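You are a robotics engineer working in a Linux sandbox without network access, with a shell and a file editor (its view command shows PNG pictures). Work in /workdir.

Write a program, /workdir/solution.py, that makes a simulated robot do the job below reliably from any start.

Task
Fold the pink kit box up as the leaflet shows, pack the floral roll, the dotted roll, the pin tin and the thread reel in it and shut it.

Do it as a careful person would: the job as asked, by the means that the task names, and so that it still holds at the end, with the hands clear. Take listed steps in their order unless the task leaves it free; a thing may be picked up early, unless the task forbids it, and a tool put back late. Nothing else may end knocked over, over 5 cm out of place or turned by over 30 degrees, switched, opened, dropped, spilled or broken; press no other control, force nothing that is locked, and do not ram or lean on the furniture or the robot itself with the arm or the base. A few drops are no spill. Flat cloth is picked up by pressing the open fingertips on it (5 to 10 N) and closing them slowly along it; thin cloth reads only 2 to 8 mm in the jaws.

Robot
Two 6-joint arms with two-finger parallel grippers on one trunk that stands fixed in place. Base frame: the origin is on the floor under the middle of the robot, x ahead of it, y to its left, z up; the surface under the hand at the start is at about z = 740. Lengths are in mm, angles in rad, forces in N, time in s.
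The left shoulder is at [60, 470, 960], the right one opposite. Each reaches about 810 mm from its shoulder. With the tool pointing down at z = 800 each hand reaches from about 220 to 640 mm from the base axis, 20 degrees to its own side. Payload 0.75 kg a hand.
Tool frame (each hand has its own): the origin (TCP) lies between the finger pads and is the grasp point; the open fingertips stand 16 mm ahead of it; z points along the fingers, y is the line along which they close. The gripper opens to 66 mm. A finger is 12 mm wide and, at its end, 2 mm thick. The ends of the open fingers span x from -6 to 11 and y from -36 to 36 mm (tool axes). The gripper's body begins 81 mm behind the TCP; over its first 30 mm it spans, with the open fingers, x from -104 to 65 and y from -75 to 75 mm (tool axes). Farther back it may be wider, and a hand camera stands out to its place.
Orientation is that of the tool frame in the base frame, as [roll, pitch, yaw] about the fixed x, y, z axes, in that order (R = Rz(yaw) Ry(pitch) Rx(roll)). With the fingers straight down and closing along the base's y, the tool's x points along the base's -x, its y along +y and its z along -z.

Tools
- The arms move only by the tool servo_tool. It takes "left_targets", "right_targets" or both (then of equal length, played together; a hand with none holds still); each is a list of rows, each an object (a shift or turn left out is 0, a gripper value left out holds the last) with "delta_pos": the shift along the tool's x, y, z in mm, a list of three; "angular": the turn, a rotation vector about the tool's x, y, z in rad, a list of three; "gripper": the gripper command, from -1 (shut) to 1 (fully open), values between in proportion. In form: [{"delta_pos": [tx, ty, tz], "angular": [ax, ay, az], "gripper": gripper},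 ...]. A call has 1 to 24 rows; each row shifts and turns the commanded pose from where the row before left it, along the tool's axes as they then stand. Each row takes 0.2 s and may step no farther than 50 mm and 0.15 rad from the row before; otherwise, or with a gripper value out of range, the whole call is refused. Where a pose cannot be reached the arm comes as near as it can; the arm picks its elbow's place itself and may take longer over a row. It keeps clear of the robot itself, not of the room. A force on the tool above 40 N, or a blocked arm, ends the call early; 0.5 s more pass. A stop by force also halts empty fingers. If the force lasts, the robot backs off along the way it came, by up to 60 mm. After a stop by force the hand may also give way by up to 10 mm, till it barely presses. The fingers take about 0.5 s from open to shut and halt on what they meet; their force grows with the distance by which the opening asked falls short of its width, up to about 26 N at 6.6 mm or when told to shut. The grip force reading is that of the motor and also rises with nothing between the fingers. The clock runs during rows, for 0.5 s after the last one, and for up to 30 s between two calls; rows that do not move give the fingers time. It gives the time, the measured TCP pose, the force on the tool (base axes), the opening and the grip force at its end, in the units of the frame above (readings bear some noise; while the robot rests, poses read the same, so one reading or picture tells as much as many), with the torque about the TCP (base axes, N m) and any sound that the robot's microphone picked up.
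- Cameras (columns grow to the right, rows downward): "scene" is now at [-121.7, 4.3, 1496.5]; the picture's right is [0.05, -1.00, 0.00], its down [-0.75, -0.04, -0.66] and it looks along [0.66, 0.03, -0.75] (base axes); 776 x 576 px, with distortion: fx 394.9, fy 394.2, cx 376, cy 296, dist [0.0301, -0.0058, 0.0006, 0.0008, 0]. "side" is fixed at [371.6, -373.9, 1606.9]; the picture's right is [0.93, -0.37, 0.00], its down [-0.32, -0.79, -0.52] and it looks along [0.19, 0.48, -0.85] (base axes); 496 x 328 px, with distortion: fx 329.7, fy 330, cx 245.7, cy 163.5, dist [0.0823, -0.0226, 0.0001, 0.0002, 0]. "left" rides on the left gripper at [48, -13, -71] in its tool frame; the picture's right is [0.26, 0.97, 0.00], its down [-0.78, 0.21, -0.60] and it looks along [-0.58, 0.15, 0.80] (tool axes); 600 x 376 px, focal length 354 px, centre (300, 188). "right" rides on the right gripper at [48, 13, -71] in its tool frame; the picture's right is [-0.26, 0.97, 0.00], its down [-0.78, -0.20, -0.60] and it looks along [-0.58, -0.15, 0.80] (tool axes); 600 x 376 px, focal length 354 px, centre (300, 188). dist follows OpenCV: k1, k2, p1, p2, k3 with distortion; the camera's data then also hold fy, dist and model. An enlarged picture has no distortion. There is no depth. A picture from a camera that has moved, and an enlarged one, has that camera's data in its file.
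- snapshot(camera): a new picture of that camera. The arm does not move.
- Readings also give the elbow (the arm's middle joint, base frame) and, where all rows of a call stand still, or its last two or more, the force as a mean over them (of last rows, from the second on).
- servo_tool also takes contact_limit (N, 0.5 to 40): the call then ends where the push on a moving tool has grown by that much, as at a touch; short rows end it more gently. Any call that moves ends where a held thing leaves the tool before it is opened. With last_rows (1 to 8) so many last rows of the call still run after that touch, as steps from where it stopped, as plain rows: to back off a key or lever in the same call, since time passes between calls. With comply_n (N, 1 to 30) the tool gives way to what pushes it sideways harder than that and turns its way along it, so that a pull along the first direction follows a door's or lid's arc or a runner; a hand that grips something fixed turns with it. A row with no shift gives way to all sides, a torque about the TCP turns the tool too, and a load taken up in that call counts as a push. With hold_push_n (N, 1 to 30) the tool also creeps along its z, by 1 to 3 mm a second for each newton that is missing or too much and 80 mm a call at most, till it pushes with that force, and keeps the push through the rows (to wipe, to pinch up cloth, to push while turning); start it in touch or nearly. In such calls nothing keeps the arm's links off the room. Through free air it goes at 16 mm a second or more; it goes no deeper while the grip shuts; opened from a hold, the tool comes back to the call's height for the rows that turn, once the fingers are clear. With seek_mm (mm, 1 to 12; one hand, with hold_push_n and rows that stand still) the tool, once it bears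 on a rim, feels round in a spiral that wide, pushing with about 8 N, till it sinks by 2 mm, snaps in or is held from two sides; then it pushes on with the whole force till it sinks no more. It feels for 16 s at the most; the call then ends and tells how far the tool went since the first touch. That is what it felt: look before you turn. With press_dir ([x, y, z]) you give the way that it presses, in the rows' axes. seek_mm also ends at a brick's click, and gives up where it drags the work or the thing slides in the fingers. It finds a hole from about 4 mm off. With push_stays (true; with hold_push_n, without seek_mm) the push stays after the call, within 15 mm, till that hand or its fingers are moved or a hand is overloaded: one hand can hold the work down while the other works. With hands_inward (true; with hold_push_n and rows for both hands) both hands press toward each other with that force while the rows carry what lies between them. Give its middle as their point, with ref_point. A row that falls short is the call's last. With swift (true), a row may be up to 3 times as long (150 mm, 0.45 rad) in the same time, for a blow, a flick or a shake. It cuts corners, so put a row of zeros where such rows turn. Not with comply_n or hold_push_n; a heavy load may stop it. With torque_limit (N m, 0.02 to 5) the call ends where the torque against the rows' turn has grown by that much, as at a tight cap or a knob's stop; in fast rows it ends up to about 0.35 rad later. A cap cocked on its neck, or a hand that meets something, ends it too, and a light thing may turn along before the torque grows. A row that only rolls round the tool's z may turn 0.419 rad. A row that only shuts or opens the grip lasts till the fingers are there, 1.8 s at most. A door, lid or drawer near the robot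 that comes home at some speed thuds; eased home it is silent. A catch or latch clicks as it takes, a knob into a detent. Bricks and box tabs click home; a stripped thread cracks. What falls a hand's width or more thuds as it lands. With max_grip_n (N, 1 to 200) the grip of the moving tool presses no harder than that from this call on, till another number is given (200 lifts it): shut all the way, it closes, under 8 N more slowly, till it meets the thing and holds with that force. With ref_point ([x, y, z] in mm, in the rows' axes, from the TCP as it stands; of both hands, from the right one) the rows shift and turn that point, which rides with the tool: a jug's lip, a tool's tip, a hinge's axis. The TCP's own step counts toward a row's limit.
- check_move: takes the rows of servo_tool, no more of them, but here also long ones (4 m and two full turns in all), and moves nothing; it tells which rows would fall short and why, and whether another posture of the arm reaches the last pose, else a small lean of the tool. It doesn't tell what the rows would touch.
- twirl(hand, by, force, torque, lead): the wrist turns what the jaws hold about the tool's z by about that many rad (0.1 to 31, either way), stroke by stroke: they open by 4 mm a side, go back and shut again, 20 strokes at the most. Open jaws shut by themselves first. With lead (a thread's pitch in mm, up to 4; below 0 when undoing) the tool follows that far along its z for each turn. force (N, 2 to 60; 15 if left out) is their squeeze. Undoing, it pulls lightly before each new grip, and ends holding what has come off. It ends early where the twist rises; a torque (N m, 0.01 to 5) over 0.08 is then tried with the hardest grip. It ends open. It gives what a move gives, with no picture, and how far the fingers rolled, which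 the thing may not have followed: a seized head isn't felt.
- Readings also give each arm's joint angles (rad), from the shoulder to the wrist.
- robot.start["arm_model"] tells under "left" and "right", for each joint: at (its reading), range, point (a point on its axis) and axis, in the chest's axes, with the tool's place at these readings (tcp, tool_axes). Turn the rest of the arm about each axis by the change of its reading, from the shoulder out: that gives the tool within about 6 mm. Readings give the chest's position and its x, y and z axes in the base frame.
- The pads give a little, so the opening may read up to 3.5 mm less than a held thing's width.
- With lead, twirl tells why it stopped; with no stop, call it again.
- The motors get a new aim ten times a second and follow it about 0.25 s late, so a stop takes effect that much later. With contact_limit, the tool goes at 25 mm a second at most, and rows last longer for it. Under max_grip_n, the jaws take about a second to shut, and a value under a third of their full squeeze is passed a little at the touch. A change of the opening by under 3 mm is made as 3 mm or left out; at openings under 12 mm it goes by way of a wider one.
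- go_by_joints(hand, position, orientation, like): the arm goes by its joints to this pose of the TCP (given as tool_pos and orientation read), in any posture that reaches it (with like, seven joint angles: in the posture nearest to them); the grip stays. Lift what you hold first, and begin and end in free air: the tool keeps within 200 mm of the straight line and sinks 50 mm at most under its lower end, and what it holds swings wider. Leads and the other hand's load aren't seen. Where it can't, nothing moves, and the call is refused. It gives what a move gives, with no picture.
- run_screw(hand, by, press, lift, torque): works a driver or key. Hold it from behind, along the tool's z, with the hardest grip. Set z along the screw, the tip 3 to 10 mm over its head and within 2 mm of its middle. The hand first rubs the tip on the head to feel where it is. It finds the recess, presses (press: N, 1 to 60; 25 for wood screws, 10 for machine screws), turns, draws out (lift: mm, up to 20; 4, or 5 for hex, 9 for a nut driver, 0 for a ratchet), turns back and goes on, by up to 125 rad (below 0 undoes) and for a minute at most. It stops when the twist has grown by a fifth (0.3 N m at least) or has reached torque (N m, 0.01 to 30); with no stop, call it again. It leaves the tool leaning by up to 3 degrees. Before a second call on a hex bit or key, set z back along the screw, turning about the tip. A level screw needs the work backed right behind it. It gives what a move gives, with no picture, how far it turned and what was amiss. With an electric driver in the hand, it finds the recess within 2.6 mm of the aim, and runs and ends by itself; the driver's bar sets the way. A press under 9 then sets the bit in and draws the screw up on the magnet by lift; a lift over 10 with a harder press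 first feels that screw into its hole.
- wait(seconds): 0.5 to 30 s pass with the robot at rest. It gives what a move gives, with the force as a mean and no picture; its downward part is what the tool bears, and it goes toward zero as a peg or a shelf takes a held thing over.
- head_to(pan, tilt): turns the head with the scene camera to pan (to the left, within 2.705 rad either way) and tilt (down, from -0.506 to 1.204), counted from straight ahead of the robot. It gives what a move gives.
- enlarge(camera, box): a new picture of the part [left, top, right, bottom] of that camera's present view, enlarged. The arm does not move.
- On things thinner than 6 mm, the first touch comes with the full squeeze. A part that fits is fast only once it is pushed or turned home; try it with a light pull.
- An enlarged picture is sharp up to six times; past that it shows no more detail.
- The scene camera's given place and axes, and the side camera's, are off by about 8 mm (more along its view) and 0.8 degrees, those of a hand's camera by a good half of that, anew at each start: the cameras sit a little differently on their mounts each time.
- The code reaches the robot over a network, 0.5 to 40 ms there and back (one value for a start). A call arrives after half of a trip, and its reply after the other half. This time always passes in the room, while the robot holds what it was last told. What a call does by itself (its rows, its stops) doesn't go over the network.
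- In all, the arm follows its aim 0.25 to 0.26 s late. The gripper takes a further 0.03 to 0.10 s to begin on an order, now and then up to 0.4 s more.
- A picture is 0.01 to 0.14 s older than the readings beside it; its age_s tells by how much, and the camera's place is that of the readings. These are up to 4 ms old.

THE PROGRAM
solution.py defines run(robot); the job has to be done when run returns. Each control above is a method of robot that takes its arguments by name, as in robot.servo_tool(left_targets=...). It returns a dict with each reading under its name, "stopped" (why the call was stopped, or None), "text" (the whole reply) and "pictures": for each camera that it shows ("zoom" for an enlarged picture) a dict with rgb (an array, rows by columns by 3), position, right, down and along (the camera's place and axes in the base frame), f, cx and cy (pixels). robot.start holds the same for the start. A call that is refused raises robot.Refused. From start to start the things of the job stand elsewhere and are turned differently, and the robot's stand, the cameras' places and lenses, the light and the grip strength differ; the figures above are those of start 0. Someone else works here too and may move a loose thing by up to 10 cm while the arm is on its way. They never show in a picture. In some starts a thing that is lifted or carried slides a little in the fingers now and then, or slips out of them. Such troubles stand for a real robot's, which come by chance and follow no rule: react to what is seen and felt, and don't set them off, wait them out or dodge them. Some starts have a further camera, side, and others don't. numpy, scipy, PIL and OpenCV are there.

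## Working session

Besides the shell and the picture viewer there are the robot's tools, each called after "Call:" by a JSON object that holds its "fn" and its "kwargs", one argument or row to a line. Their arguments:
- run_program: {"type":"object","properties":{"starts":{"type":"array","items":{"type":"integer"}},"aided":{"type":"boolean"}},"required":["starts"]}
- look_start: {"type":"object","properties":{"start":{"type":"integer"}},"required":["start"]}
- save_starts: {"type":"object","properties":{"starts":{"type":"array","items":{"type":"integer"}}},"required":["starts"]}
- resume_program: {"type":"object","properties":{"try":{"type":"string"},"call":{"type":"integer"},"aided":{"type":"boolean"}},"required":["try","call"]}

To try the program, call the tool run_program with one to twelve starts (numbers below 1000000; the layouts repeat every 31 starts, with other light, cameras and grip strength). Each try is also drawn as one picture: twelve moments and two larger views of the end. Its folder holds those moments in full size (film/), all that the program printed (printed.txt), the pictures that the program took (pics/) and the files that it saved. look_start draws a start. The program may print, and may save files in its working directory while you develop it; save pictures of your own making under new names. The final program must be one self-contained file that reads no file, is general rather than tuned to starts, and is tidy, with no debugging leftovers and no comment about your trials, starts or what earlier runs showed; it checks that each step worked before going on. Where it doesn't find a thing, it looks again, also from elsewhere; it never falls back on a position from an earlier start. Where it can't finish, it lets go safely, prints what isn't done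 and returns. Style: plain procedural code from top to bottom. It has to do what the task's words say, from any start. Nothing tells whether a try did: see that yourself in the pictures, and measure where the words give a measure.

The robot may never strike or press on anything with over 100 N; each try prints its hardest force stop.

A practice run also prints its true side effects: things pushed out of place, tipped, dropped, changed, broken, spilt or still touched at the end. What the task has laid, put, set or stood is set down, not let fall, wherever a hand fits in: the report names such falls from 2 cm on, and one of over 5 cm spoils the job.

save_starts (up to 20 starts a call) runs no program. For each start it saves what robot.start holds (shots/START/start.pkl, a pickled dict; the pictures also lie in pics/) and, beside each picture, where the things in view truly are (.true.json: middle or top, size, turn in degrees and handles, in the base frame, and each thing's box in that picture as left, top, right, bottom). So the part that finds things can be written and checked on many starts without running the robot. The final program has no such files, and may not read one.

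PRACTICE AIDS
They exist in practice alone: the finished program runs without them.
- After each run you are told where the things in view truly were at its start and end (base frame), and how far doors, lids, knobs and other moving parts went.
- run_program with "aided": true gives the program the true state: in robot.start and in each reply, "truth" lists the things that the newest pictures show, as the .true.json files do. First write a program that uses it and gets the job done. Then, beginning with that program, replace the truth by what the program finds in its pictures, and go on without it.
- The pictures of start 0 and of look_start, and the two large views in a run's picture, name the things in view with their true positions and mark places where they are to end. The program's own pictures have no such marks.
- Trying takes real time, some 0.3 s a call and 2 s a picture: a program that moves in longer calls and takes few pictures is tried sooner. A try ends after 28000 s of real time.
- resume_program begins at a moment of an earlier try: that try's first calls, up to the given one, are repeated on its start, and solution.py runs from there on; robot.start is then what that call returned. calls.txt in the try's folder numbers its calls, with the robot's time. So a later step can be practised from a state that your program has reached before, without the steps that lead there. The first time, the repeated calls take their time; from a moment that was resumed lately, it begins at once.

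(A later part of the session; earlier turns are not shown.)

```bash
cd /workdir/dev; for f in e21 e22 e23 e24 e25 e26 e27 e28 e29 e30 e33 e35 e36 e37; do echo "#### $f"; cat $f.py; done
```

```text
#### e21
def run(robot):
    restore(robot); h='left'; S.spring=17; S.peek=1
    drag(h,(0,40),np.array([410,200,0.])+S.dbox); look(); print(state())
    fold('left side',(-101.5,0),(-1,0),45.7,88)
    fold('right side',(101.5,10),(1,0),45.7,88)
    checkpoint('sides')
#### e22
def run(robot):
    restore(robot); S.ang={}
    for h in HANDS: align_command(h)
    look(); print(state())
    h='right'; p=W(0,-135,3); az=deg(np.arctan2(*(p-shoulder(h))[1::-1])); R=down(az,30,az); tip=np.array([TIP_X,0,TIP_Z]); p=p+2.5*UP
    travel(h,p-R@tip+6*UP,R,height=900,width=0); trim(h); play({h:[step(p-R@tip,R,push(R,tip,-F*UP)) for F in (0,8,15,20)]},1); print(S.r['right_force'])
    h='left'; az=deg(S.box[2])+180; out=heading(az); H=W(-101.5,10,1.5)
    sd=easier_side(h,H,[(az,-30,0),(az,0,0)]); print(sd,[strain(h,[stance(s,H,az,t,0)]) for s in (1,-1) for t in (-30,0)])
    def P(a,r=32,off=4,F=0):
        t=np.interp(a,[80,120],[-12,0]); R=down(az-90*sd,t,az); n=out*np.sin(rad(a))-UP*np.cos(rad(a)); off=np.interp(a,[120,180],[off,off-2.5])
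        return step(H+r*(out*np.cos(rad(a))+UP*np.sin(rad(a)))+off*n-R@tip,R,push(R,tip,-F*n))
    for top,hold in ((105,0),(120,0),(120,15),(120,0),(135,0),(150,0),(165,0),(178,0),(180,10)):
        a=S.ang['left side']; a0=min(a-15,80)
        s=P(a0,44,14); travel(h,s[0]+0*UP,s[1],height=830,width=0); trim(h)
        play({h:[P(x,np.interp(x,[a0,90],[46,36]),F=4 if top<180 or x<179 else 12) for x in np.linspace(a0,top,14)]},2)
        if hold: call('wait',seconds=hold)
        f=np.array(S.r['left_force']); look(); held=S.ang['left side']
        play({h:[P(x,34) for x in np.linspace(top,top*.45,10)]}); go(h,aimed(h)[0]+out*15+50*UP)
        look(); a1=S.ang['left side']
        if hold: call('wait',seconds=10); look()
        print(top,hold,'held',held,'rest',a1,'later',S.ang['left side'],'F',f@out,f[2],state()); H=W(-101.5,10,1.5)
#### e23
def run(robot):
    restore(robot); h='left'; log=[]
    c=S.scene; 
    p=np.array([430,120,900.]); v=unit(p-c['position'])
    z=unit(np.cross(v,[1,0,0])); z=z*np.sign(-z[1]); e1=unit(np.cross(z,v)); e2=np.cross(z,e1)
    for a in (0,90,-90,180):
        y=e1*np.cos(rad(a))+e2*np.sin(rad(a)); R=np.c_[np.cross(y,z),y,z]; P=p+60*z+40*UP
        if strain(h,[(P,R)])>10: print(a,'no'); continue
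        for w in ((66,0) if a in(0,180) else (0,)):
            travel(h,P,R,height=950,width=w,still=4); r=zoom(P-100*z,125); log.append((a,w,pose(h),{k:v for k,v in r['pictures']['zoom'].items()}))
    pickle.dump(log,open('hand.pkl','wb'))
#### e24
def run(robot):
    restore(robot); h='left'; S.peek=1; d=S.dbox[:2]
    shift('right',np.array([382,-68])+d,74,np.array([560,-200]),90)
    shift('right',np.array([299,-107])+d,90,np.array([330,-260]),90,height=15)
    travel('right',[330,-330,900],down(0))
    fold('left side',(-101.5,0),(-1,0),45.7,70)
    carry_box(h,-1,np.array([402,65,0.])); look(); print(state())
    fold('right side',(101.5,50),(1,0),45.7,70)
    travel(h,[330,330,900],down(0)); look(); print(state()); checkpoint('sides')
#### e25
def park(): travel('right',[330,-220,900],down(0)); travel('left',[330,330,900],down(0))
def run(robot):
    restore(robot); S.peek=1; yaw=deg(S.box[2])
    for side in ('left','right'):
        clamp_side('right',side+' side',-55,42)
        turn_ear('left',side+' back ear',155,10); unclamp('right'); park(); look((0,30,20),130); print(state())
    for side in ('left','right'):
        clamp_side('left',side+' side',15,-25)
        turn_ear('right',side+' front ear',150,10); unclamp('left'); park(); look((0,-30,20),130); print(state())
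    lookall(); checkpoint('ears')
    stroke('right',W(-10,-121.5,3),deg(S.box[2])-90,50.8,0,hold=8,STROKE=24); park(); look((0,-100,20),130); print(state()); checkpoint('nip')
#### e26
def run(robot):
    restore(robot); S.peek=1; yaw=deg(S.box[2])
    lift_off('left'); clamp_side('left','right side',20,-28,22,(1,),True)
    try: roll_front('right')
    except Stopped: back_off('right')
    travel('right',[330,-220,900],down(0)); unclamp('left'); park(); lookall(); checkpoint('rolled')
#### e27
def run(robot):
    restore(robot); h='right'
    note = lambda: (debug(' w %.1f g %.0f' % (opening(h), S.r[h + '_gripper_force']), S.r[h + '_force'], pose(h)[0] - aimed(h)[0], B(pose(h)[0] + pose(h)[1] @ TIP), heard()), peek('wall top'))
    play({h: [straddle(-78.5, 10, lean, w, -1, (2, -3), None) for w, lean in ((26, -5), (26, -7))]}, 2); note()
    play({h: [straddle(-78.5, 10, -7, w, -1, (2, 0), max(0, w - 8)) for w in (22,18,15,8)]}, 2); note()
    for lean in (-2,3,8):
        play({h: [straddle(-78.5, 10, lean, 11, -1, (2, 4),0)]}, 2); note()
    for lean in (0,-7):
        play({h: [straddle(-78.5, 10, lean, 10, -1, (2, -4),0)]}, 2); note()
    play({h: [straddle(-78.5, 10, 0, 10, -1, (2, -4))]}, 4, max_grip_n=6); note()
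    play({h: [straddle(-78.5, 10, 0, 10, -1, width=20)]}, 4, max_grip_n=200); note()
#### e28
def run(robot):
    restore(robot); h='right'
    close_roll(h)
    print(S.r['text']); print(list(S.r))
    travel('right',[330,-220,900],down(0)); unclamp('left'); park(); lookall(); checkpoint('rolled')
    r=zoom(W(0,-70,25),120); r=zoom(W(56,-70,25),45)
    call('snapshot',camera='side')
    R=down(deg(S.box[2])+90,25,deg(S.box[2])-90)
    travel('left',W(40,0,110),R,width=66); call('snapshot',camera='left')
#### e29
def run(robot):
    restore(robot); S.peek=1; h='left'
    S.ang.update({'left side':89,'right side':92})
    for name in ('left lid wing','right lid wing','lid flap'):
        _,H,n,_=PANELS[name]; L=36.8 if 'flap' in name else 37.7
        for k in range(7):
            a=S.ang.get(name,0)
            if a>93: break
            print(name,'from',a); args=(h,W(*H,3),deg(S.box[2]+np.arctan2(n[1],n[0])),L,a)
            try:
                if a<47: stroke(*args,hold=10 if a>36 else 0)
                else: fold_over(*args,168,10)
            except Stopped: back_off(h)
            look((H[0]*.6,H[1]*.9,20),120); print('  ->',state())
    park(); lookall(); checkpoint('wings')
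#### e30
def run(robot):
    restore(robot); h='right'; yaw=deg(S.box[2])
    items={'pin tin':((279,-169),-10,(0,-22)),'thread reel':((326,-254),90,(0,38)),'dotted roll':((472,-190),166,(-56,4)),'floral roll':((560,-202),90,(56,4))}
    for name,(p,az,at) in items.items():
        to=W(*at)
        opts=[(max(strain(h,[grasp_pose(p,az+f,lean,11)]),strain(h,[grasp_pose(to,yaw+90+g,s*lean,14)]))+lean/30,f,g,s*lean,lean) for f in (0,180) for g,s in((0,1),) for lean in (15,20,25,30,35)]
        c,f,g,_,lean=min(opts); print(name,c,f,lean)
        shift(h,np.array(p,float),az+f,to,yaw+90,lean,11,3)
    park(); lookall(); r=zoom(W(0,0,20),130); print({k:(t['centre'],t['yaw']) for k,t in tdict(r).items() if k in items})
    checkpoint('packed')
    clamp_side('right','left side',-45,42)
    lift_lid('left'); lookall(); checkpoint('lifted')
#### e33
def run(robot):
    restore(robot); h='right'; S.calls=302
    for k in HANDS: align_command(k)
    park(); lookall(); yaw=deg(S.box[2])
    items={'pin tin':((279,-169),-10,(0,-22)),'thread reel':((326,-254),90,(0,38)),'dotted roll':((472,-190),166,(-56,4)),'floral roll':((560,-202),90,(56,4))}
    for name,(p,az,at) in items.items():
        to=W(*at)
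        opts=[(max(strain(h,[grasp_pose(p,az+f,lean,11)]),strain(h,[grasp_pose(to,yaw+90+g,s*lean,14)]))+lean/30,f,g,s*lean,lean) for f in (0,180) for g,s in((0,1),) for lean in (15,20,25,30,35)]
        c,f,g,_,lean=min(opts)
        shift(h,np.array(p,float),az+f,to,yaw+90,lean,11,3)
    park(); lookall(); checkpoint('packed'); h='left'
    clamp_side('right','left side',-25,36,r=29)
    lift_lid(h); lookall(); checkpoint('lifted')
    a,b=S.ang['back wall'],S.ang['lid']
    way=through([(a-6,b,185,52,65,0),(a-6,b,122,52,65,0),(a+10,b,122,52,65,2),(80,15,122,48,65,2),(90,20,122,45,65,2),(90,45,120,42,0,2)],[5,5,15,5])
    path=[lid_push(*x) for x in way]
    print(strain(h,path),min(gap(h,x,aimed('right')) for x in path))
    travel(h,*path[0][:2],height=900,width=65,still=1); trim(h)
    play({h:path},1); peek('lid')
    checkpoint('half')
    p,R=aimed('right')
    play({'right':[step(p,R,S.wrench['right']*k) for k in (.5,0)]+[step(p,R,width=20)]*3+[step(p+D(0,v,z),R) for v,z in ((-8,10),(-20,22),(-35,32),(-60,40),(-90,50))]})
    r='right'; costs={}
    for S.flip in (1,-1): costs[S.flip]=strain(r,[shoehorn(l,0) for l in (50,35,22)])
    S.flip=min(costs,key=costs.get); print(costs, gap(r,shoehorn(22,0),lid_push(90,73,120,42,0,2)), gap(r,shoehorn(50,0),lid_push(90,45,120,42,0,2)))
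    S.trim[r]=np.zeros(3)
    p,R=shoehorn(50,0,8)[:2]
    travel(r,p+D(0,-60,10),R,height=800,width=0); go(r,p,pace=15,still=1); trim(r)
    play({r:[shoehorn(50,0,3)]+[shoehorn(50,f) for f in (0,5,10,16)]},1); peek('lid flap'); checkpoint('horn')
    L=lambda lid,f=2: lid_push(90,lid,120,42,0,f)
    play({h:[L(x) for x in ramp(45,63,4)]},1); peek('lid flap')
    play({h:[L(x) for x in np.linspace(63,72,8)],r:[shoehorn(x,16) for x in np.linspace(50,20,8)]},1); peek('lid flap'); print(B(pose(r)[0]+pose(r)[1]@TIP))
    play({h:[L(x,4) for x in ramp(72,80,2)]},1); peek('lid flap'); checkpoint('entered')
    p,R=aimed(r); play({r:[shoehorn(20,f) for f in (8,0)]+[step(p+D(0,v,z),R) for v,z in ((-3,3),(-15,8),(-40,15),(-70,40))]}); peek('lid flap')
    for lid,f in ((84,5),(88,6),(90,8),(90,14)):
        play({h:[L(lid,f)]},2); print(lid,f,S.r['left_force']); peek('lid flap')
    checkpoint('shut')
    lift_off(h); park(); call('wait',seconds=5); lookall()
#### e35
def run(robot):
    restore(robot); h='left'; r='right'
    for S.turned in (1,0): print(strain(r,[front_finger(-62,z) for z in (50,120)]), gap(r,front_finger(-62,110),corner_grip(62,52)), gap(r,front_finger(-62,55),corner_grip(80,52)), gap(r,front_finger(-62,52),lid_push(90,45,90,40,0,2)))
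    travel(r,*front_finger(-58,60)[:2],width=0,still=1); trim(r)
    play({r:[front_finger(-58,54)]+[front_finger(-58,51,(0,-f)) for f in (0,7,14,22)]},1)
    lift_lid(h); lookall(); checkpoint('lifted')
    a,b=S.ang['back wall'],S.ang['lid']
    way=through([(a-6,b,185,52,65,0),(a-6,b,122,52,65,0),(a+10,b,122,52,65,2),(55,5,122,52,40,2),(75,12,122,48,0,2),(90,20,120,45,0,2),(90,45,90,35,0,2)],[5,5,15,5,10])
    path=[lid_push(*x,u=15) for x in way]
    corner=[corner_grip(*x) for x in through([(45,88,35,0),(62,52,22,0),(62,52,22,66),(62,52,35,66)],[4,8,5,15])]+[corner_grip(62,52)]
    print(strain(h,path+corner),min(gap(h,x,aimed('right')) for x in path+corner))
    travel(h,*path[0][:2],height=900,width=65,still=1); trim(h)
    play({h:path[:14]},1); peek('lid')
    play({h:path[14:]},1); peek('lid')
    play({h:corner},1); peek('lid'); look((0,-30,30),130); print(state()); checkpoint('half')
    way=[(-58,51,(0,-10)),(-58,51),(-75,58),(-100,62),(-110,80),(-105,115),(-85,125),(-70,116)]
    play({r:[front_finger(*x) for x in way]},1); trim(r); peek('lid flap')
    for (v,z,f,lid) in ((-64,105,1,62),(-62,90,4,66),(-61,75,6,72),(-61,63,6,76),(-62,56,6,79)):
        play({r:line(aimed(r),front_finger(v,z)[:2],5,front_finger(v,z,(f,0))[2]),h:[corner_grip(lid,52)]},1); peek('lid flap'); print(B(pose(r)[0]+pose(r)[1]@TIP))
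    checkpoint('entered')
    play({h:[corner_grip(81,52,force=6)]})
    play({r:[front_finger(*x) for x in ((-66,56),(-80,60),(-110,75))]}); peek('lid flap')
    for lid,f in ((85,8),(88,10),(90,14),(90,20)):
        play({h:[corner_grip(lid,52,force=f)]},2); print(lid,f,S.r['left_force']); peek('lid flap')
    checkpoint('shut')
    call('wait',seconds=10)
    lift_off(h); peek('lid flap'); park(); call('wait',seconds=10); lookall()
#### e36
def run(robot):
    restore(robot); h='left'; r='right'
    S.ang['back wall']=23
    a,b=S.ang['back wall'],S.ang['lid']
    way=through([(a-6,b,185,52,65,0),(a-6,b,125,52,65,0),(a+10,b,125,52,65,2),(75,12,125,52,65,2),(90,20,125,52,65,2),(90,45,120,52,65,2),(90,46,56,52,65,3),(90,46,56,44,65,3)],[5,5,15,5,10])
    path=[lid_push(*x,u=15) for x in way]
    corner=[corner_grip(*x) for x in through([(46,118,38,65),(52,80,30,65),(60,52,23,65),(60,52,36,65)],[4,8,5,15])]+[corner_grip(60,52)]
    print(strain(h,path+corner),min(gap(h,x,aimed('right')) for x in path+corner))
    travel(h,*path[0][:2],height=900,width=65,still=1); trim(h)
    play({h:path[:14]},1); peek('lid')
    play({h:path[14:]},1); peek('lid')
    play({h:corner},1); peek('lid'); look((0,-30,30),130); print(state()); checkpoint('half')
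    way=[(-58,51,(0,-10)),(-58,51),(-75,58),(-100,62),(-112,80),(-108,120),(-85,130),(-70,120)]
    play({r:[front_finger(*x) for x in way]},1); trim(r); peek('lid flap')
    for (v,z,f,lid) in ((-64,105,1,60),(-62,90,4,66),(-61,75,6,72),(-61,63,6,76),(-62,56,6,79)):
        play({r:line(aimed(r),front_finger(v,z)[:2],5,front_finger(v,z,(f,0))[2]),h:[corner_grip(lid,52)]},1); peek('lid flap'); print(B(pose(r)[0]+pose(r)[1]@TIP))
    checkpoint('entered')
    play({h:[corner_grip(81,52,force=6)]})
    play({r:[front_finger(*x) for x in ((-66,56),(-80,60),(-110,75))]}); peek('lid flap')
    for lid,f in ((85,8),(88,10),(90,14),(90,20)):
        play({h:[corner_grip(lid,52,force=f)]},2); print(lid,f,S.r['left_force']); peek('lid flap')
    checkpoint('shut')
    call('wait',seconds=10)
    lift_off(h); peek('lid flap'); park(); call('wait',seconds=10); lookall()
#### e37
def run(robot):
    restore(robot); h='left'; r='right'
    way=[(-58,51,(0,-10),58,-15),(-58,51,(0,0),58,-15),(-75,58),(-100,62),(-114,80,(0,0),50),(-112,110,(0,0),40),(-92,118,(0,0),32),(-81,112,(0,0),28)]
    print(strain(r,[front_finger(-62,52,lean=28),front_finger(-80,112,lean=28)]),gap(r,front_finger(-62,52,lean=28),corner_grip(78,52)))
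    play({r:[front_finger(*x) for x in way]},1); trim(r); play({h:[corner_grip(64,52)]},1); peek('lid flap')
    for (v,z,f) in ((-81,88,(.5,-1)),(-72,72,(3,-1)),(-64,60,(4,-1)),(-63,53,(5,0))):
        play({r:line(aimed(r),front_finger(v,z,lean=28)[:2],4,front_finger(v,z,f,28)[2])},1); peek('lid flap'); print(B(pose(r)[0]+pose(r)[1]@TIP))
    checkpoint('entered')
    for x,f in ((70,6),(74,10),(78,12)):
        play({h:[corner_grip(x,52,force=f)]},2); peek('lid flap'); print(B(pose(r)[0]+pose(r)[1]@TIP))
    play({r:[front_finger(*x,28) for x in ((-63,53,(2,0)),(-68,54,(0,0)),(-82,60,(0,0)),(-110,75,(0,0)))]}); peek('lid flap')
    for lid,f in ((85,10),(90,14),(90,20)):
        play({h:[corner_grip(lid,52,force=f)]},2); print(lid,f,S.r['left_force']); peek('lid flap')
    checkpoint('shut')
    call('wait',seconds=10)
    play({h:[corner_grip(90,52,10,65,f) for f in (12,6,0)]},1); peek('lid flap')
    lift_off(h); peek('lid flap'); park(); call('wait',seconds=10); lookall()
```

```bash
cd /workdir/dev; for f in a8 a9 e14 e15; do echo "#### $f"; cat $f.py; done
```

```text
#### a8
exec(open('k_core.py').read()); exec(open('k_dbg.py').read()); exec(open('vis1.py').read()); exec(open('x_old.py').read())
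import glob,sys
np.set_printoptions(precision=2)
NOM={h:(np.array([48,-13*s,-71.]),orth(np.array([[.256*s,-.7758,-.5767],[.9667,.2055*s,.1527*s],[0,-.5966,.8025]]))) for h,s in SIGN.items()}
def pts(w=66):
    xa,xc,t,s1,s2,s3,s4=7.3,-2.35,2.55,.25,.29,.26,.05; out=[]; k=np.linspace(2,20,6)[:,None]
    for s in (1,-1):
        y=s*w/2
        out+= [np.array([xa,y+s*t,16])+k*[s1,s*s2,-1], np.array([xc,y,16])+np.linspace(.15,.85,5)[:,None]*[xa-xc,0,0], np.array([xc,y,16])+k*[-s3,s*s4,-1]]
    return np.vstack(out)
def field(g):
    g=cv2.GaussianBlur(g.astype('f4'),(0,0),.8); bg=np.percentile(g[:200,150:450],50); fg=np.median(np.r_[g[300:,:60].ravel(),g[300:,540:].ravel()])
    m=g<fg+.5*(bg-fg); m=np.pad(m,((0,1),(1,1)),constant_values=True)
    lab,n=ndi.label(m); m=ndi.binary_fill_holes(lab==lab[-1,5])[:-1,1:-1]
    return ndi.distance_transform_edt(~m)-ndi.distance_transform_edt(m)+np.where(m,.5,-.5)
def grav(h,q):
    p,R,J,e,w=chain(h,q); s=shoulder(h); pv=np.array([s,s,e,w,w,w]); g=np.zeros(6)
    for last,mass,at in ((1,.8,s+(e-s)*.65),(3,.9,(e+w)/2),(5,.75,p+R@[-15,0,-115])): g[:last+1]+=np.sum(J[3:].T*np.cross(at-pv,[0,0,-9.81e-3*mass]),1)[:last+1]
    return g
def test(run,ck):
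    d=pickle.load(open(f'../runs/{run}/{ck}','rb')); views=d['views']; tb=d['box']-d['dbox']
    F={h:field(np.max([cv2.imread(f).max(2) for f in sorted(glob.glob(f'../runs/{run}/pics/*_{h}.png'))],0)) for h in HANDS}; P=pts()
    for h in HANDS:
      V=[(joints(h,r),grav(h,joints(h,r)),c,f) for hh,r,c,f in views if hh==h]; c=V[0][2]
      for name,sg,sb,fing,sbox in (('plain',1e-7,1e-7,0,50),('fing',1e-7,1e-7,1,50),('fing+sag',1,1e-7,1,50),('fing+play',1e-7,1,1,50),('both',1,1,1,50),('both truebox',1,1,1,.3)):
        sig=np.r_[[.03]*6,[4]*3,[.006]*3,sbox,sbox,sbox/250,sg*np.array([1e-5,.003,.005,.01,.01,.02]),sb*np.array([1e-5,1e-5,1e-5,.005,.005,.005])]
        def res(y):
            x=y*sig; box=tb+x[12:15]; out=[y]; pc,Rc=NOM[h][0]+x[6:9],rotv(x[9:12])@NOM[h][1]
            u=proj(c,pc,Rc,P); out.append(fing*ndi.map_coordinates(F[h],[u[:,1],u[:,0]],order=1,mode='nearest')/1.5)
            for q,g,_,(p,R,L) in V:
                p1,R1=fk(h,q+x[:6]+x[15:21]*g+x[21:27]*np.tanh(g/.03)); p1,R1=in_box(p1+R1@pc,R1@Rc,box); out.append(L@np.r_[p1-p,logv(R1@R.T)])
            return np.concatenate(out)
        s=least_squares(res,np.zeros(27),loss='soft_l1',f_scale=2); x=s.x*sig
        print(h[0],name,'cost %.0f'%s.cost,'off',deg(x[:6]),'mount',x[6:9],deg(x[9:12]),'box',x[12:15]*[1,1,57],*(['sag',deg(x[16:21])] if sg==1 else []),*(['play',deg(x[24:])] if sb==1 else []))
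if __name__=='__main__': test('019_start23','ck_cal.pkl')
#### a9
from a8 import *
run='019_start23'; d=pickle.load(open(f'../runs/{run}/ck_cal.pkl','rb')); tb=d['box']-d['dbox']; P=pts()
F={h:field(np.max([cv2.imread(f).max(2) for f in sorted(glob.glob(f'../runs/{run}/pics/*_{h}.png'))],0)) for h in HANDS}
sig=np.r_[([.03]*6+[4]*3+[.006]*3)*2,50,50,.2]; V=[(h,joints(h,r),f) for h,r,c,f in d['views']]; c=d['views'][0][2]
def res(y):
    x=y*sig; out=[y]
    for h,a in zip(HANDS,(x[:12],x[12:24])):
        pc,Rc=NOM[h][0]+a[6:9],rotv(a[9:])@NOM[h][1]; u=proj(c,pc,Rc,P); out.append(ndi.map_coordinates(F[h],[u[:,1],u[:,0]],order=1,mode='nearest')/1.5)
        for hh,q,(p,R,L) in V:
            if hh==h: p1,R1=fk(h,q+a[:6]); p1,R1=in_box(p1+R1@pc,R1@Rc,tb+x[24:]); out.append(L@np.r_[p1-p,logv(R1@R.T)])
    return np.concatenate(out)
s=least_squares(res,np.zeros(27),loss='soft_l1',f_scale=2); x=s.x*sig; print(s.cost,x[24:])
d['offset']={'left':x[:6],'right':x[12:18]}; d['mount']={'left':x[6:12],'right':x[18:24]}; d['box']=tb+x[24:]; d['dbox']=x[24:]; d['views']=[]
pickle.dump(d,open('ck23.pkl','wb'))
#### e14
def run(robot):
    begin(robot); S.views=[]; S.ang={}
    S.scene={k:v for k,v in robot.start['pictures']['scene'].items() if k!='rgb'}
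    S.box=true_box(robot.start); b0=S.box.copy()
    travel('right',[330,-330,950],down(0)); calibrate('left',9); travel('left',[330,450,950],down(0)); calibrate('right',8)
    print(solve_cal(),S.box[:2],deg(S.box[2])); S.dbox=S.box-b0
    np.set_printoptions(precision=2)
    for h in HANDS: print(deg(S.offset[h]),S.mount[h][:3],deg(S.mount[h][3:]))
    travel('right',[330,-330,950],down(0)); checkpoint('cal')
#### e15
def run(robot):
    restore(robot); h='left'
    for s in (-1,1):
        lift(h,(s*101.5,20),(s,0),45.7,look=True); relook('lifted'); k='left side' if s<0 else 'right side'
        if S.ang[k]>35: stand(h,(s*101.5,20),(s,0),S.ang[k],108,look=True); relook('stood')
    travel(h,[330,480,950],down(0)); relook('end'); checkpoint('sides')
```

```bash
cd /workdir; ls runs | tail -70 | tr '\n' ' '; ls runs/047_start23/pics | head -50 | tr '\n' ' '; cat runs/047_start23/pics/$(ls runs/047_start23/pics | grep json | tail -1); nproc; free -g
```

```text
003_start0 004_start18 005_start18 005_start49 006_start18 006_start5 007_start27 008_start27 009_start27 010_start0 010_start35 011_start27 012_start27 013_start27 014_start27 015_start27 016_start27 017_start27 018_start27 019_start23 020_start23 021_start23 022_start23 023_start23 024_start23 025_start23 026_start23 027_start23 028_start23 029_start23 030_start23 031_start23 032_start23 033_start23 034_start23 035_start23 036_start23 037_start23 038_start23 039_start23 040_start23 041_start23 042_start23 043_start23 044_start23 045_start23 046_start23 047_start23 048_start23 049_start23 050_start23 051_start23 052_start23 053_start23 054_start23 055_start23 056_start23 057_start23 281_zoom.json 281_zoom.png 290_zoom.json 290_zoom.png 292_zoom.json 292_zoom.png 298_zoom.json 298_zoom.png 300_zoom.json 300_zoom.png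 306_zoom.json 306_zoom.png 308_zoom.json 308_zoom.png 310_zoom.json 310_zoom.png 319_zoom.json 319_zoom.png 321_zoom.json 321_zoom.png 327_zoom.json 327_zoom.png 329_zoom.json 329_zoom.png 335_zoom.json 335_zoom.png 337_zoom.json 337_zoom.png 339_zoom.json 339_zoom.png 347_zoom.json 347_zoom.png 349_zoom.json 349_zoom.png 356_zoom.json 356_zoom.png 358_zoom.json 358_zoom.png 363_zoom.json 363_zoom.png 365_zoom.json 365_zoom.png 368_zoom.json 368_zoom.png 371_zoom.json 371_zoom.png 372_zoom.json 372_zoom.png 373_zoom.json 373_zoom.png {"position": [-131.9, -19.3, 1486.4], "right": [-0.2493, -0.9684, 0.0], "down": [-0.7979, 0.2054, -0.5667], "along": [0.5488, -0.1413, -0.8239], "f": 2275.9, "cx": 1001.2, "cy": 227.9, "age_s": 0.105}2
               total        used        free      shared  buff/cache   available
Mem:               3           0           3           0           0           3
Swap:              0           0           0
```

```bash
cd /workdir; python3 -c "
import cv2,glob
for f in sorted(glob.glob('runs/047_start23/pics/*.png'))[-4:]: print(f,cv2.imread(f).shape)
"; cat dev/mont.py; python3 dev/mont.py 2 640 runs/047_start23/pics/371_zoom.png runs/047_start23/pics/373_zoom.png runs/047_start23/pics/290_zoom.png runs/047_start23/pics/372_zoom.png
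```

```text
runs/047_start23/pics/368_zoom.png (577, 776, 3)
runs/047_start23/pics/371_zoom.png (577, 776, 3)
runs/047_start23/pics/372_zoom.png (577, 776, 3)
runs/047_start23/pics/373_zoom.png (577, 776, 3)
import sys,cv2,numpy as np
def mont(files,cols,w,gain=1.4,out='/workdir/m.png'):
    ims=[]
    for f in files:
        im=cv2.imread(f) if isinstance(f,str) else f
        im=cv2.resize(im,(w,int(im.shape[0]*w/im.shape[1])),interpolation=cv2.INTER_AREA)
        im=(255*(im/255.)**(1/gain)).astype('uint8')
        if isinstance(f,str): cv2.putText(im,f.split('/')[-1][:-4],(3,14),0,0.5,(0,255,255),1)
        ims.append(im)
    rows=[]
    for i in range(0,len(ims),cols):
        g=ims[i:i+cols]; h=max(x.shape[0] for x in g)
        g=[np.pad(x,((0,h-x.shape[0]),(0,0),(0,0))) for x in g]+[np.zeros((h,w,3),'uint8')]*(cols-len(g))
        rows.append(np.hstack(g))
    cv2.imwrite(out,np.vstack(rows))
if __name__=='__main__':
    mont(sys.argv[3:],int(sys.argv[1]),int(sys.argv[2]))
```

View /workdir/m.png

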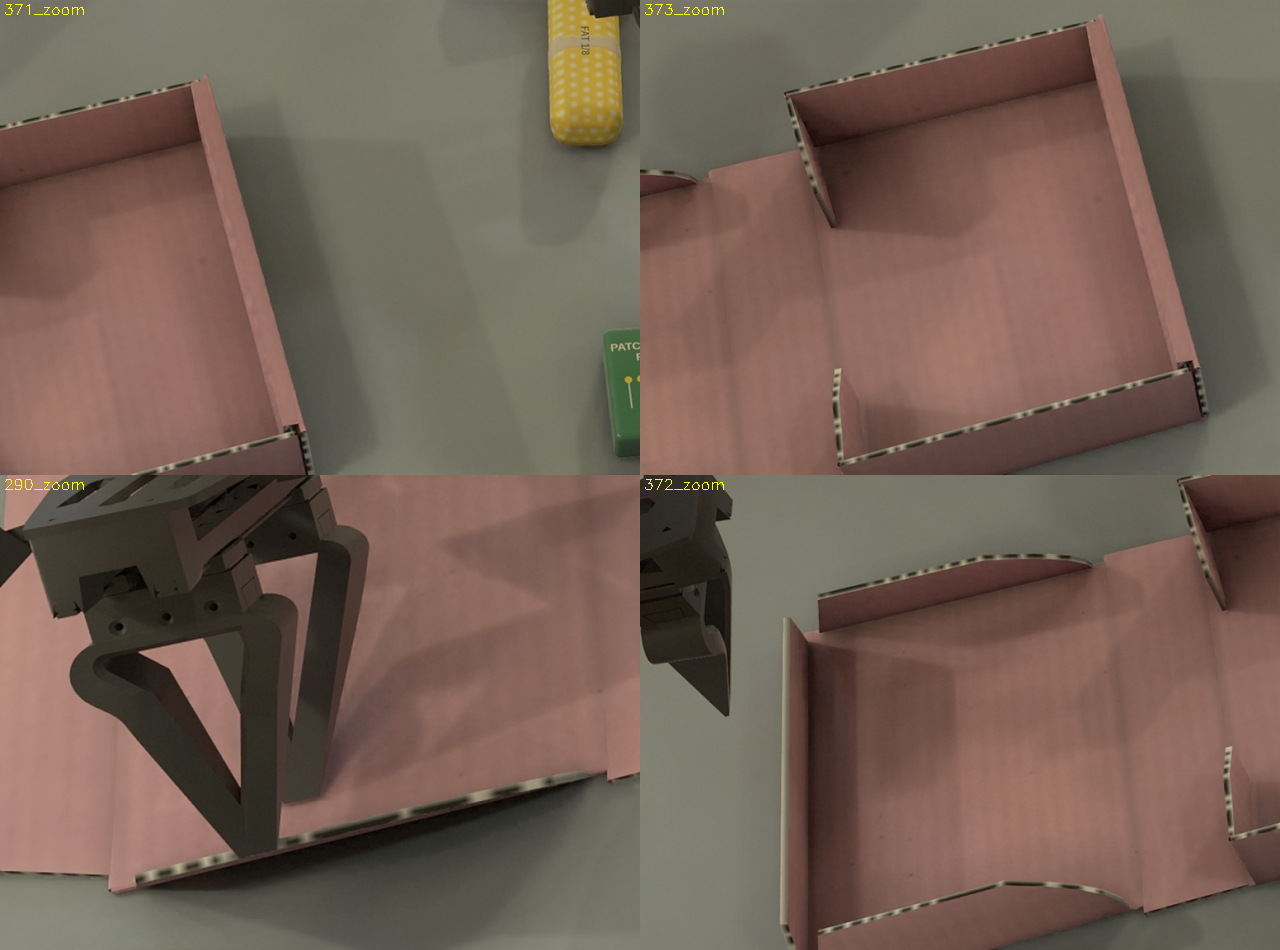

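```bash
cd /workdir; ls shots/0 shots/0/pics; python3 dev/mont.py 3 520 shots/0/pics/*scene.png shots/19/pics/*scene.png shots/5/pics/*scene.png shots/8/pics/*scene.png shots/27/pics/*scene.png shots/29/pics/*scene.png; cat shots/19/pics/*scene.true.json | head -c 2500; cat summ.py
```

```text
shots/0:
pics
start.pkl

shots/0/pics:
000_left.json
000_left.png
000_left.true.json
000_right.json
000_right.png
000_right.true.json
000_scene.json
000_scene.png
000_scene.true.json
000_side.json
000_side.png
000_side.true.json
{"time_s": 0.0, "things": [{"name": "pink kit box", "centre": [421.0, 248.0, 741.0], "size": [203.0, 153.0, 3.0], "yaw": 176.0, "tilt": 0, "foot_top_z": [740.0, 743.0], "box": [215, 332, 283, 400]}, {"name": "floral roll", "centre": [430.0, -85.0, 754.0], "size": [36.0, 100.0, 28.0], "yaw": -90.0, "tilt": 0, "foot_top_z": [740.0, 768.0], "box": [358, 326, 374, 356]}, {"name": "pink kit box inside", "top": [421.0, 247.0, 743.0], "size": [176.0, 116.0], "yaw": 176.0}, {"name": "dotted roll", "centre": [406.0, -200.0, 754.0], "size": [36.0, 100.0, 28.0], "yaw": -73.0, "tilt": 0, "foot_top_z": [740.0, 768.0], "box": [393, 327, 417, 356]}, {"name": "pin tin", "centre": [293.0, -168.0, 750.0], "size": [40.0, 58.0, 20.0], "yaw": -84.0, "tilt": 0, "foot_top_z": [740.0, 760.0], "box": [393, 365, 414, 389]}, {"name": "thread reel", "centre": [273.0, -78.0, 757.0], "size": [32.0, 32.0, 34.0], "yaw": 157.0, "tilt": 0, "foot_top_z": [740.0, 774.0], "box": [366, 379, 378, 396]}, {"name": "pink kit box lid flap", "centre": [403.0, -34.0, 741.0], "handles": [[402.0, -45.0, 741.0]], "moves": "turns", "axis": [-1.0, 0.07, 0.0], "pivot": [404.0, -16.0, 741.0], "now": 0.0, "shut_open": [90.0, 0.0], "box": [343, 328, 359, 381]}, {"name": "pink kit box right back ear", "centre":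 [291.0, 158.0, 741.0], "handles": [[294.0, 139.0, 741.0]], "moves": "turns", "axis": [-1.0, 0.07, 0.0], "pivot": [292.0, 183.0, 741.0], "now": 0.0, "shut_open": [90.0, 0.0], "box": [272, 391, 294, 409]}, {"name": "pink kit box right lid wing", "centre": [295.0, 60.0, 741.0], "handles": [[282.0, 51.0, 741.0]], "moves": "turns", "axis": [0.07, 1.0, 0.0], "pivot": [312.0, 62.0, 741.0], "now": 0.0, "shut_open": [90.0, 0.0], "box": [295, 384, 343, 400]}, {"name": "pink kit box lid", "centre": [409.0, 55.0, 741.0], "moves": "turns", "axis": [-1.0, 0.07, 0.0], "pivot": [413.0, 127.0, 741.0], "now": 0.0, "shut_open": [90.0, 0.0], "box": [293, 328, 346, 390]}, {"name": "pink kit box back wall", "centre": [415.0, 149.0, 741.0], "moves": "turns", "axis": [-1.0, 0.07, 0.0], "pivot": [416.0, 172.0, 741.0], "now": -0.0, "shut_open": [90.0, 0.0], "box": [275, 331, 297, 393]}, {"name": "pink kit box right side", "centre": [297.0, 256.0, 741.0], "moves": "turns", "axis": [0.07, 1.0, 0.0], "pivot": [320.0, 255.0, 741.0], "now": 0.0, "shut_open": [90.0, 0.0], "box": [211, 392, 274, 416]}, {"name": "pink kit box left lid wing", "centre": [522.0, 45.0, 741.0], "handles": [[534.0, 34.0, 741.0]], "moves": "turns", "axis": [-0import json,pickle,glob,numpy as np
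for s in range(31):
    th={}
    for f in glob.glob(f'shots/{s}/pics/*.true.json'):
        for t in json.load(open(f))['things']: th[t['name']]=t
    d=pickle.load(open(f'shots/{s}/start.pkl','rb'))
    b=th['pink kit box']
    print(s,'box',b['centre'],b['size'],b['yaw'],'|',' '.join(f"{n.split()[0]}:{[int(x) for x in th[n]['centre']]},{int(th[n]['yaw'])}" for n in ['floral roll','dotted roll','pin tin','thread reel'] if n in th), len(th), d['chest position'], list(d['pictures']))
    if s in (0,1,2,3): print({n:th[n]['size'] for n in th if 'size' in th[n]})
allnames=set()
for f in glob.glob('shots/*/pics/*.true.json'):
    for t in json.load(open(f))['things']: allnames.add(t['name'])
print(allnames)
```

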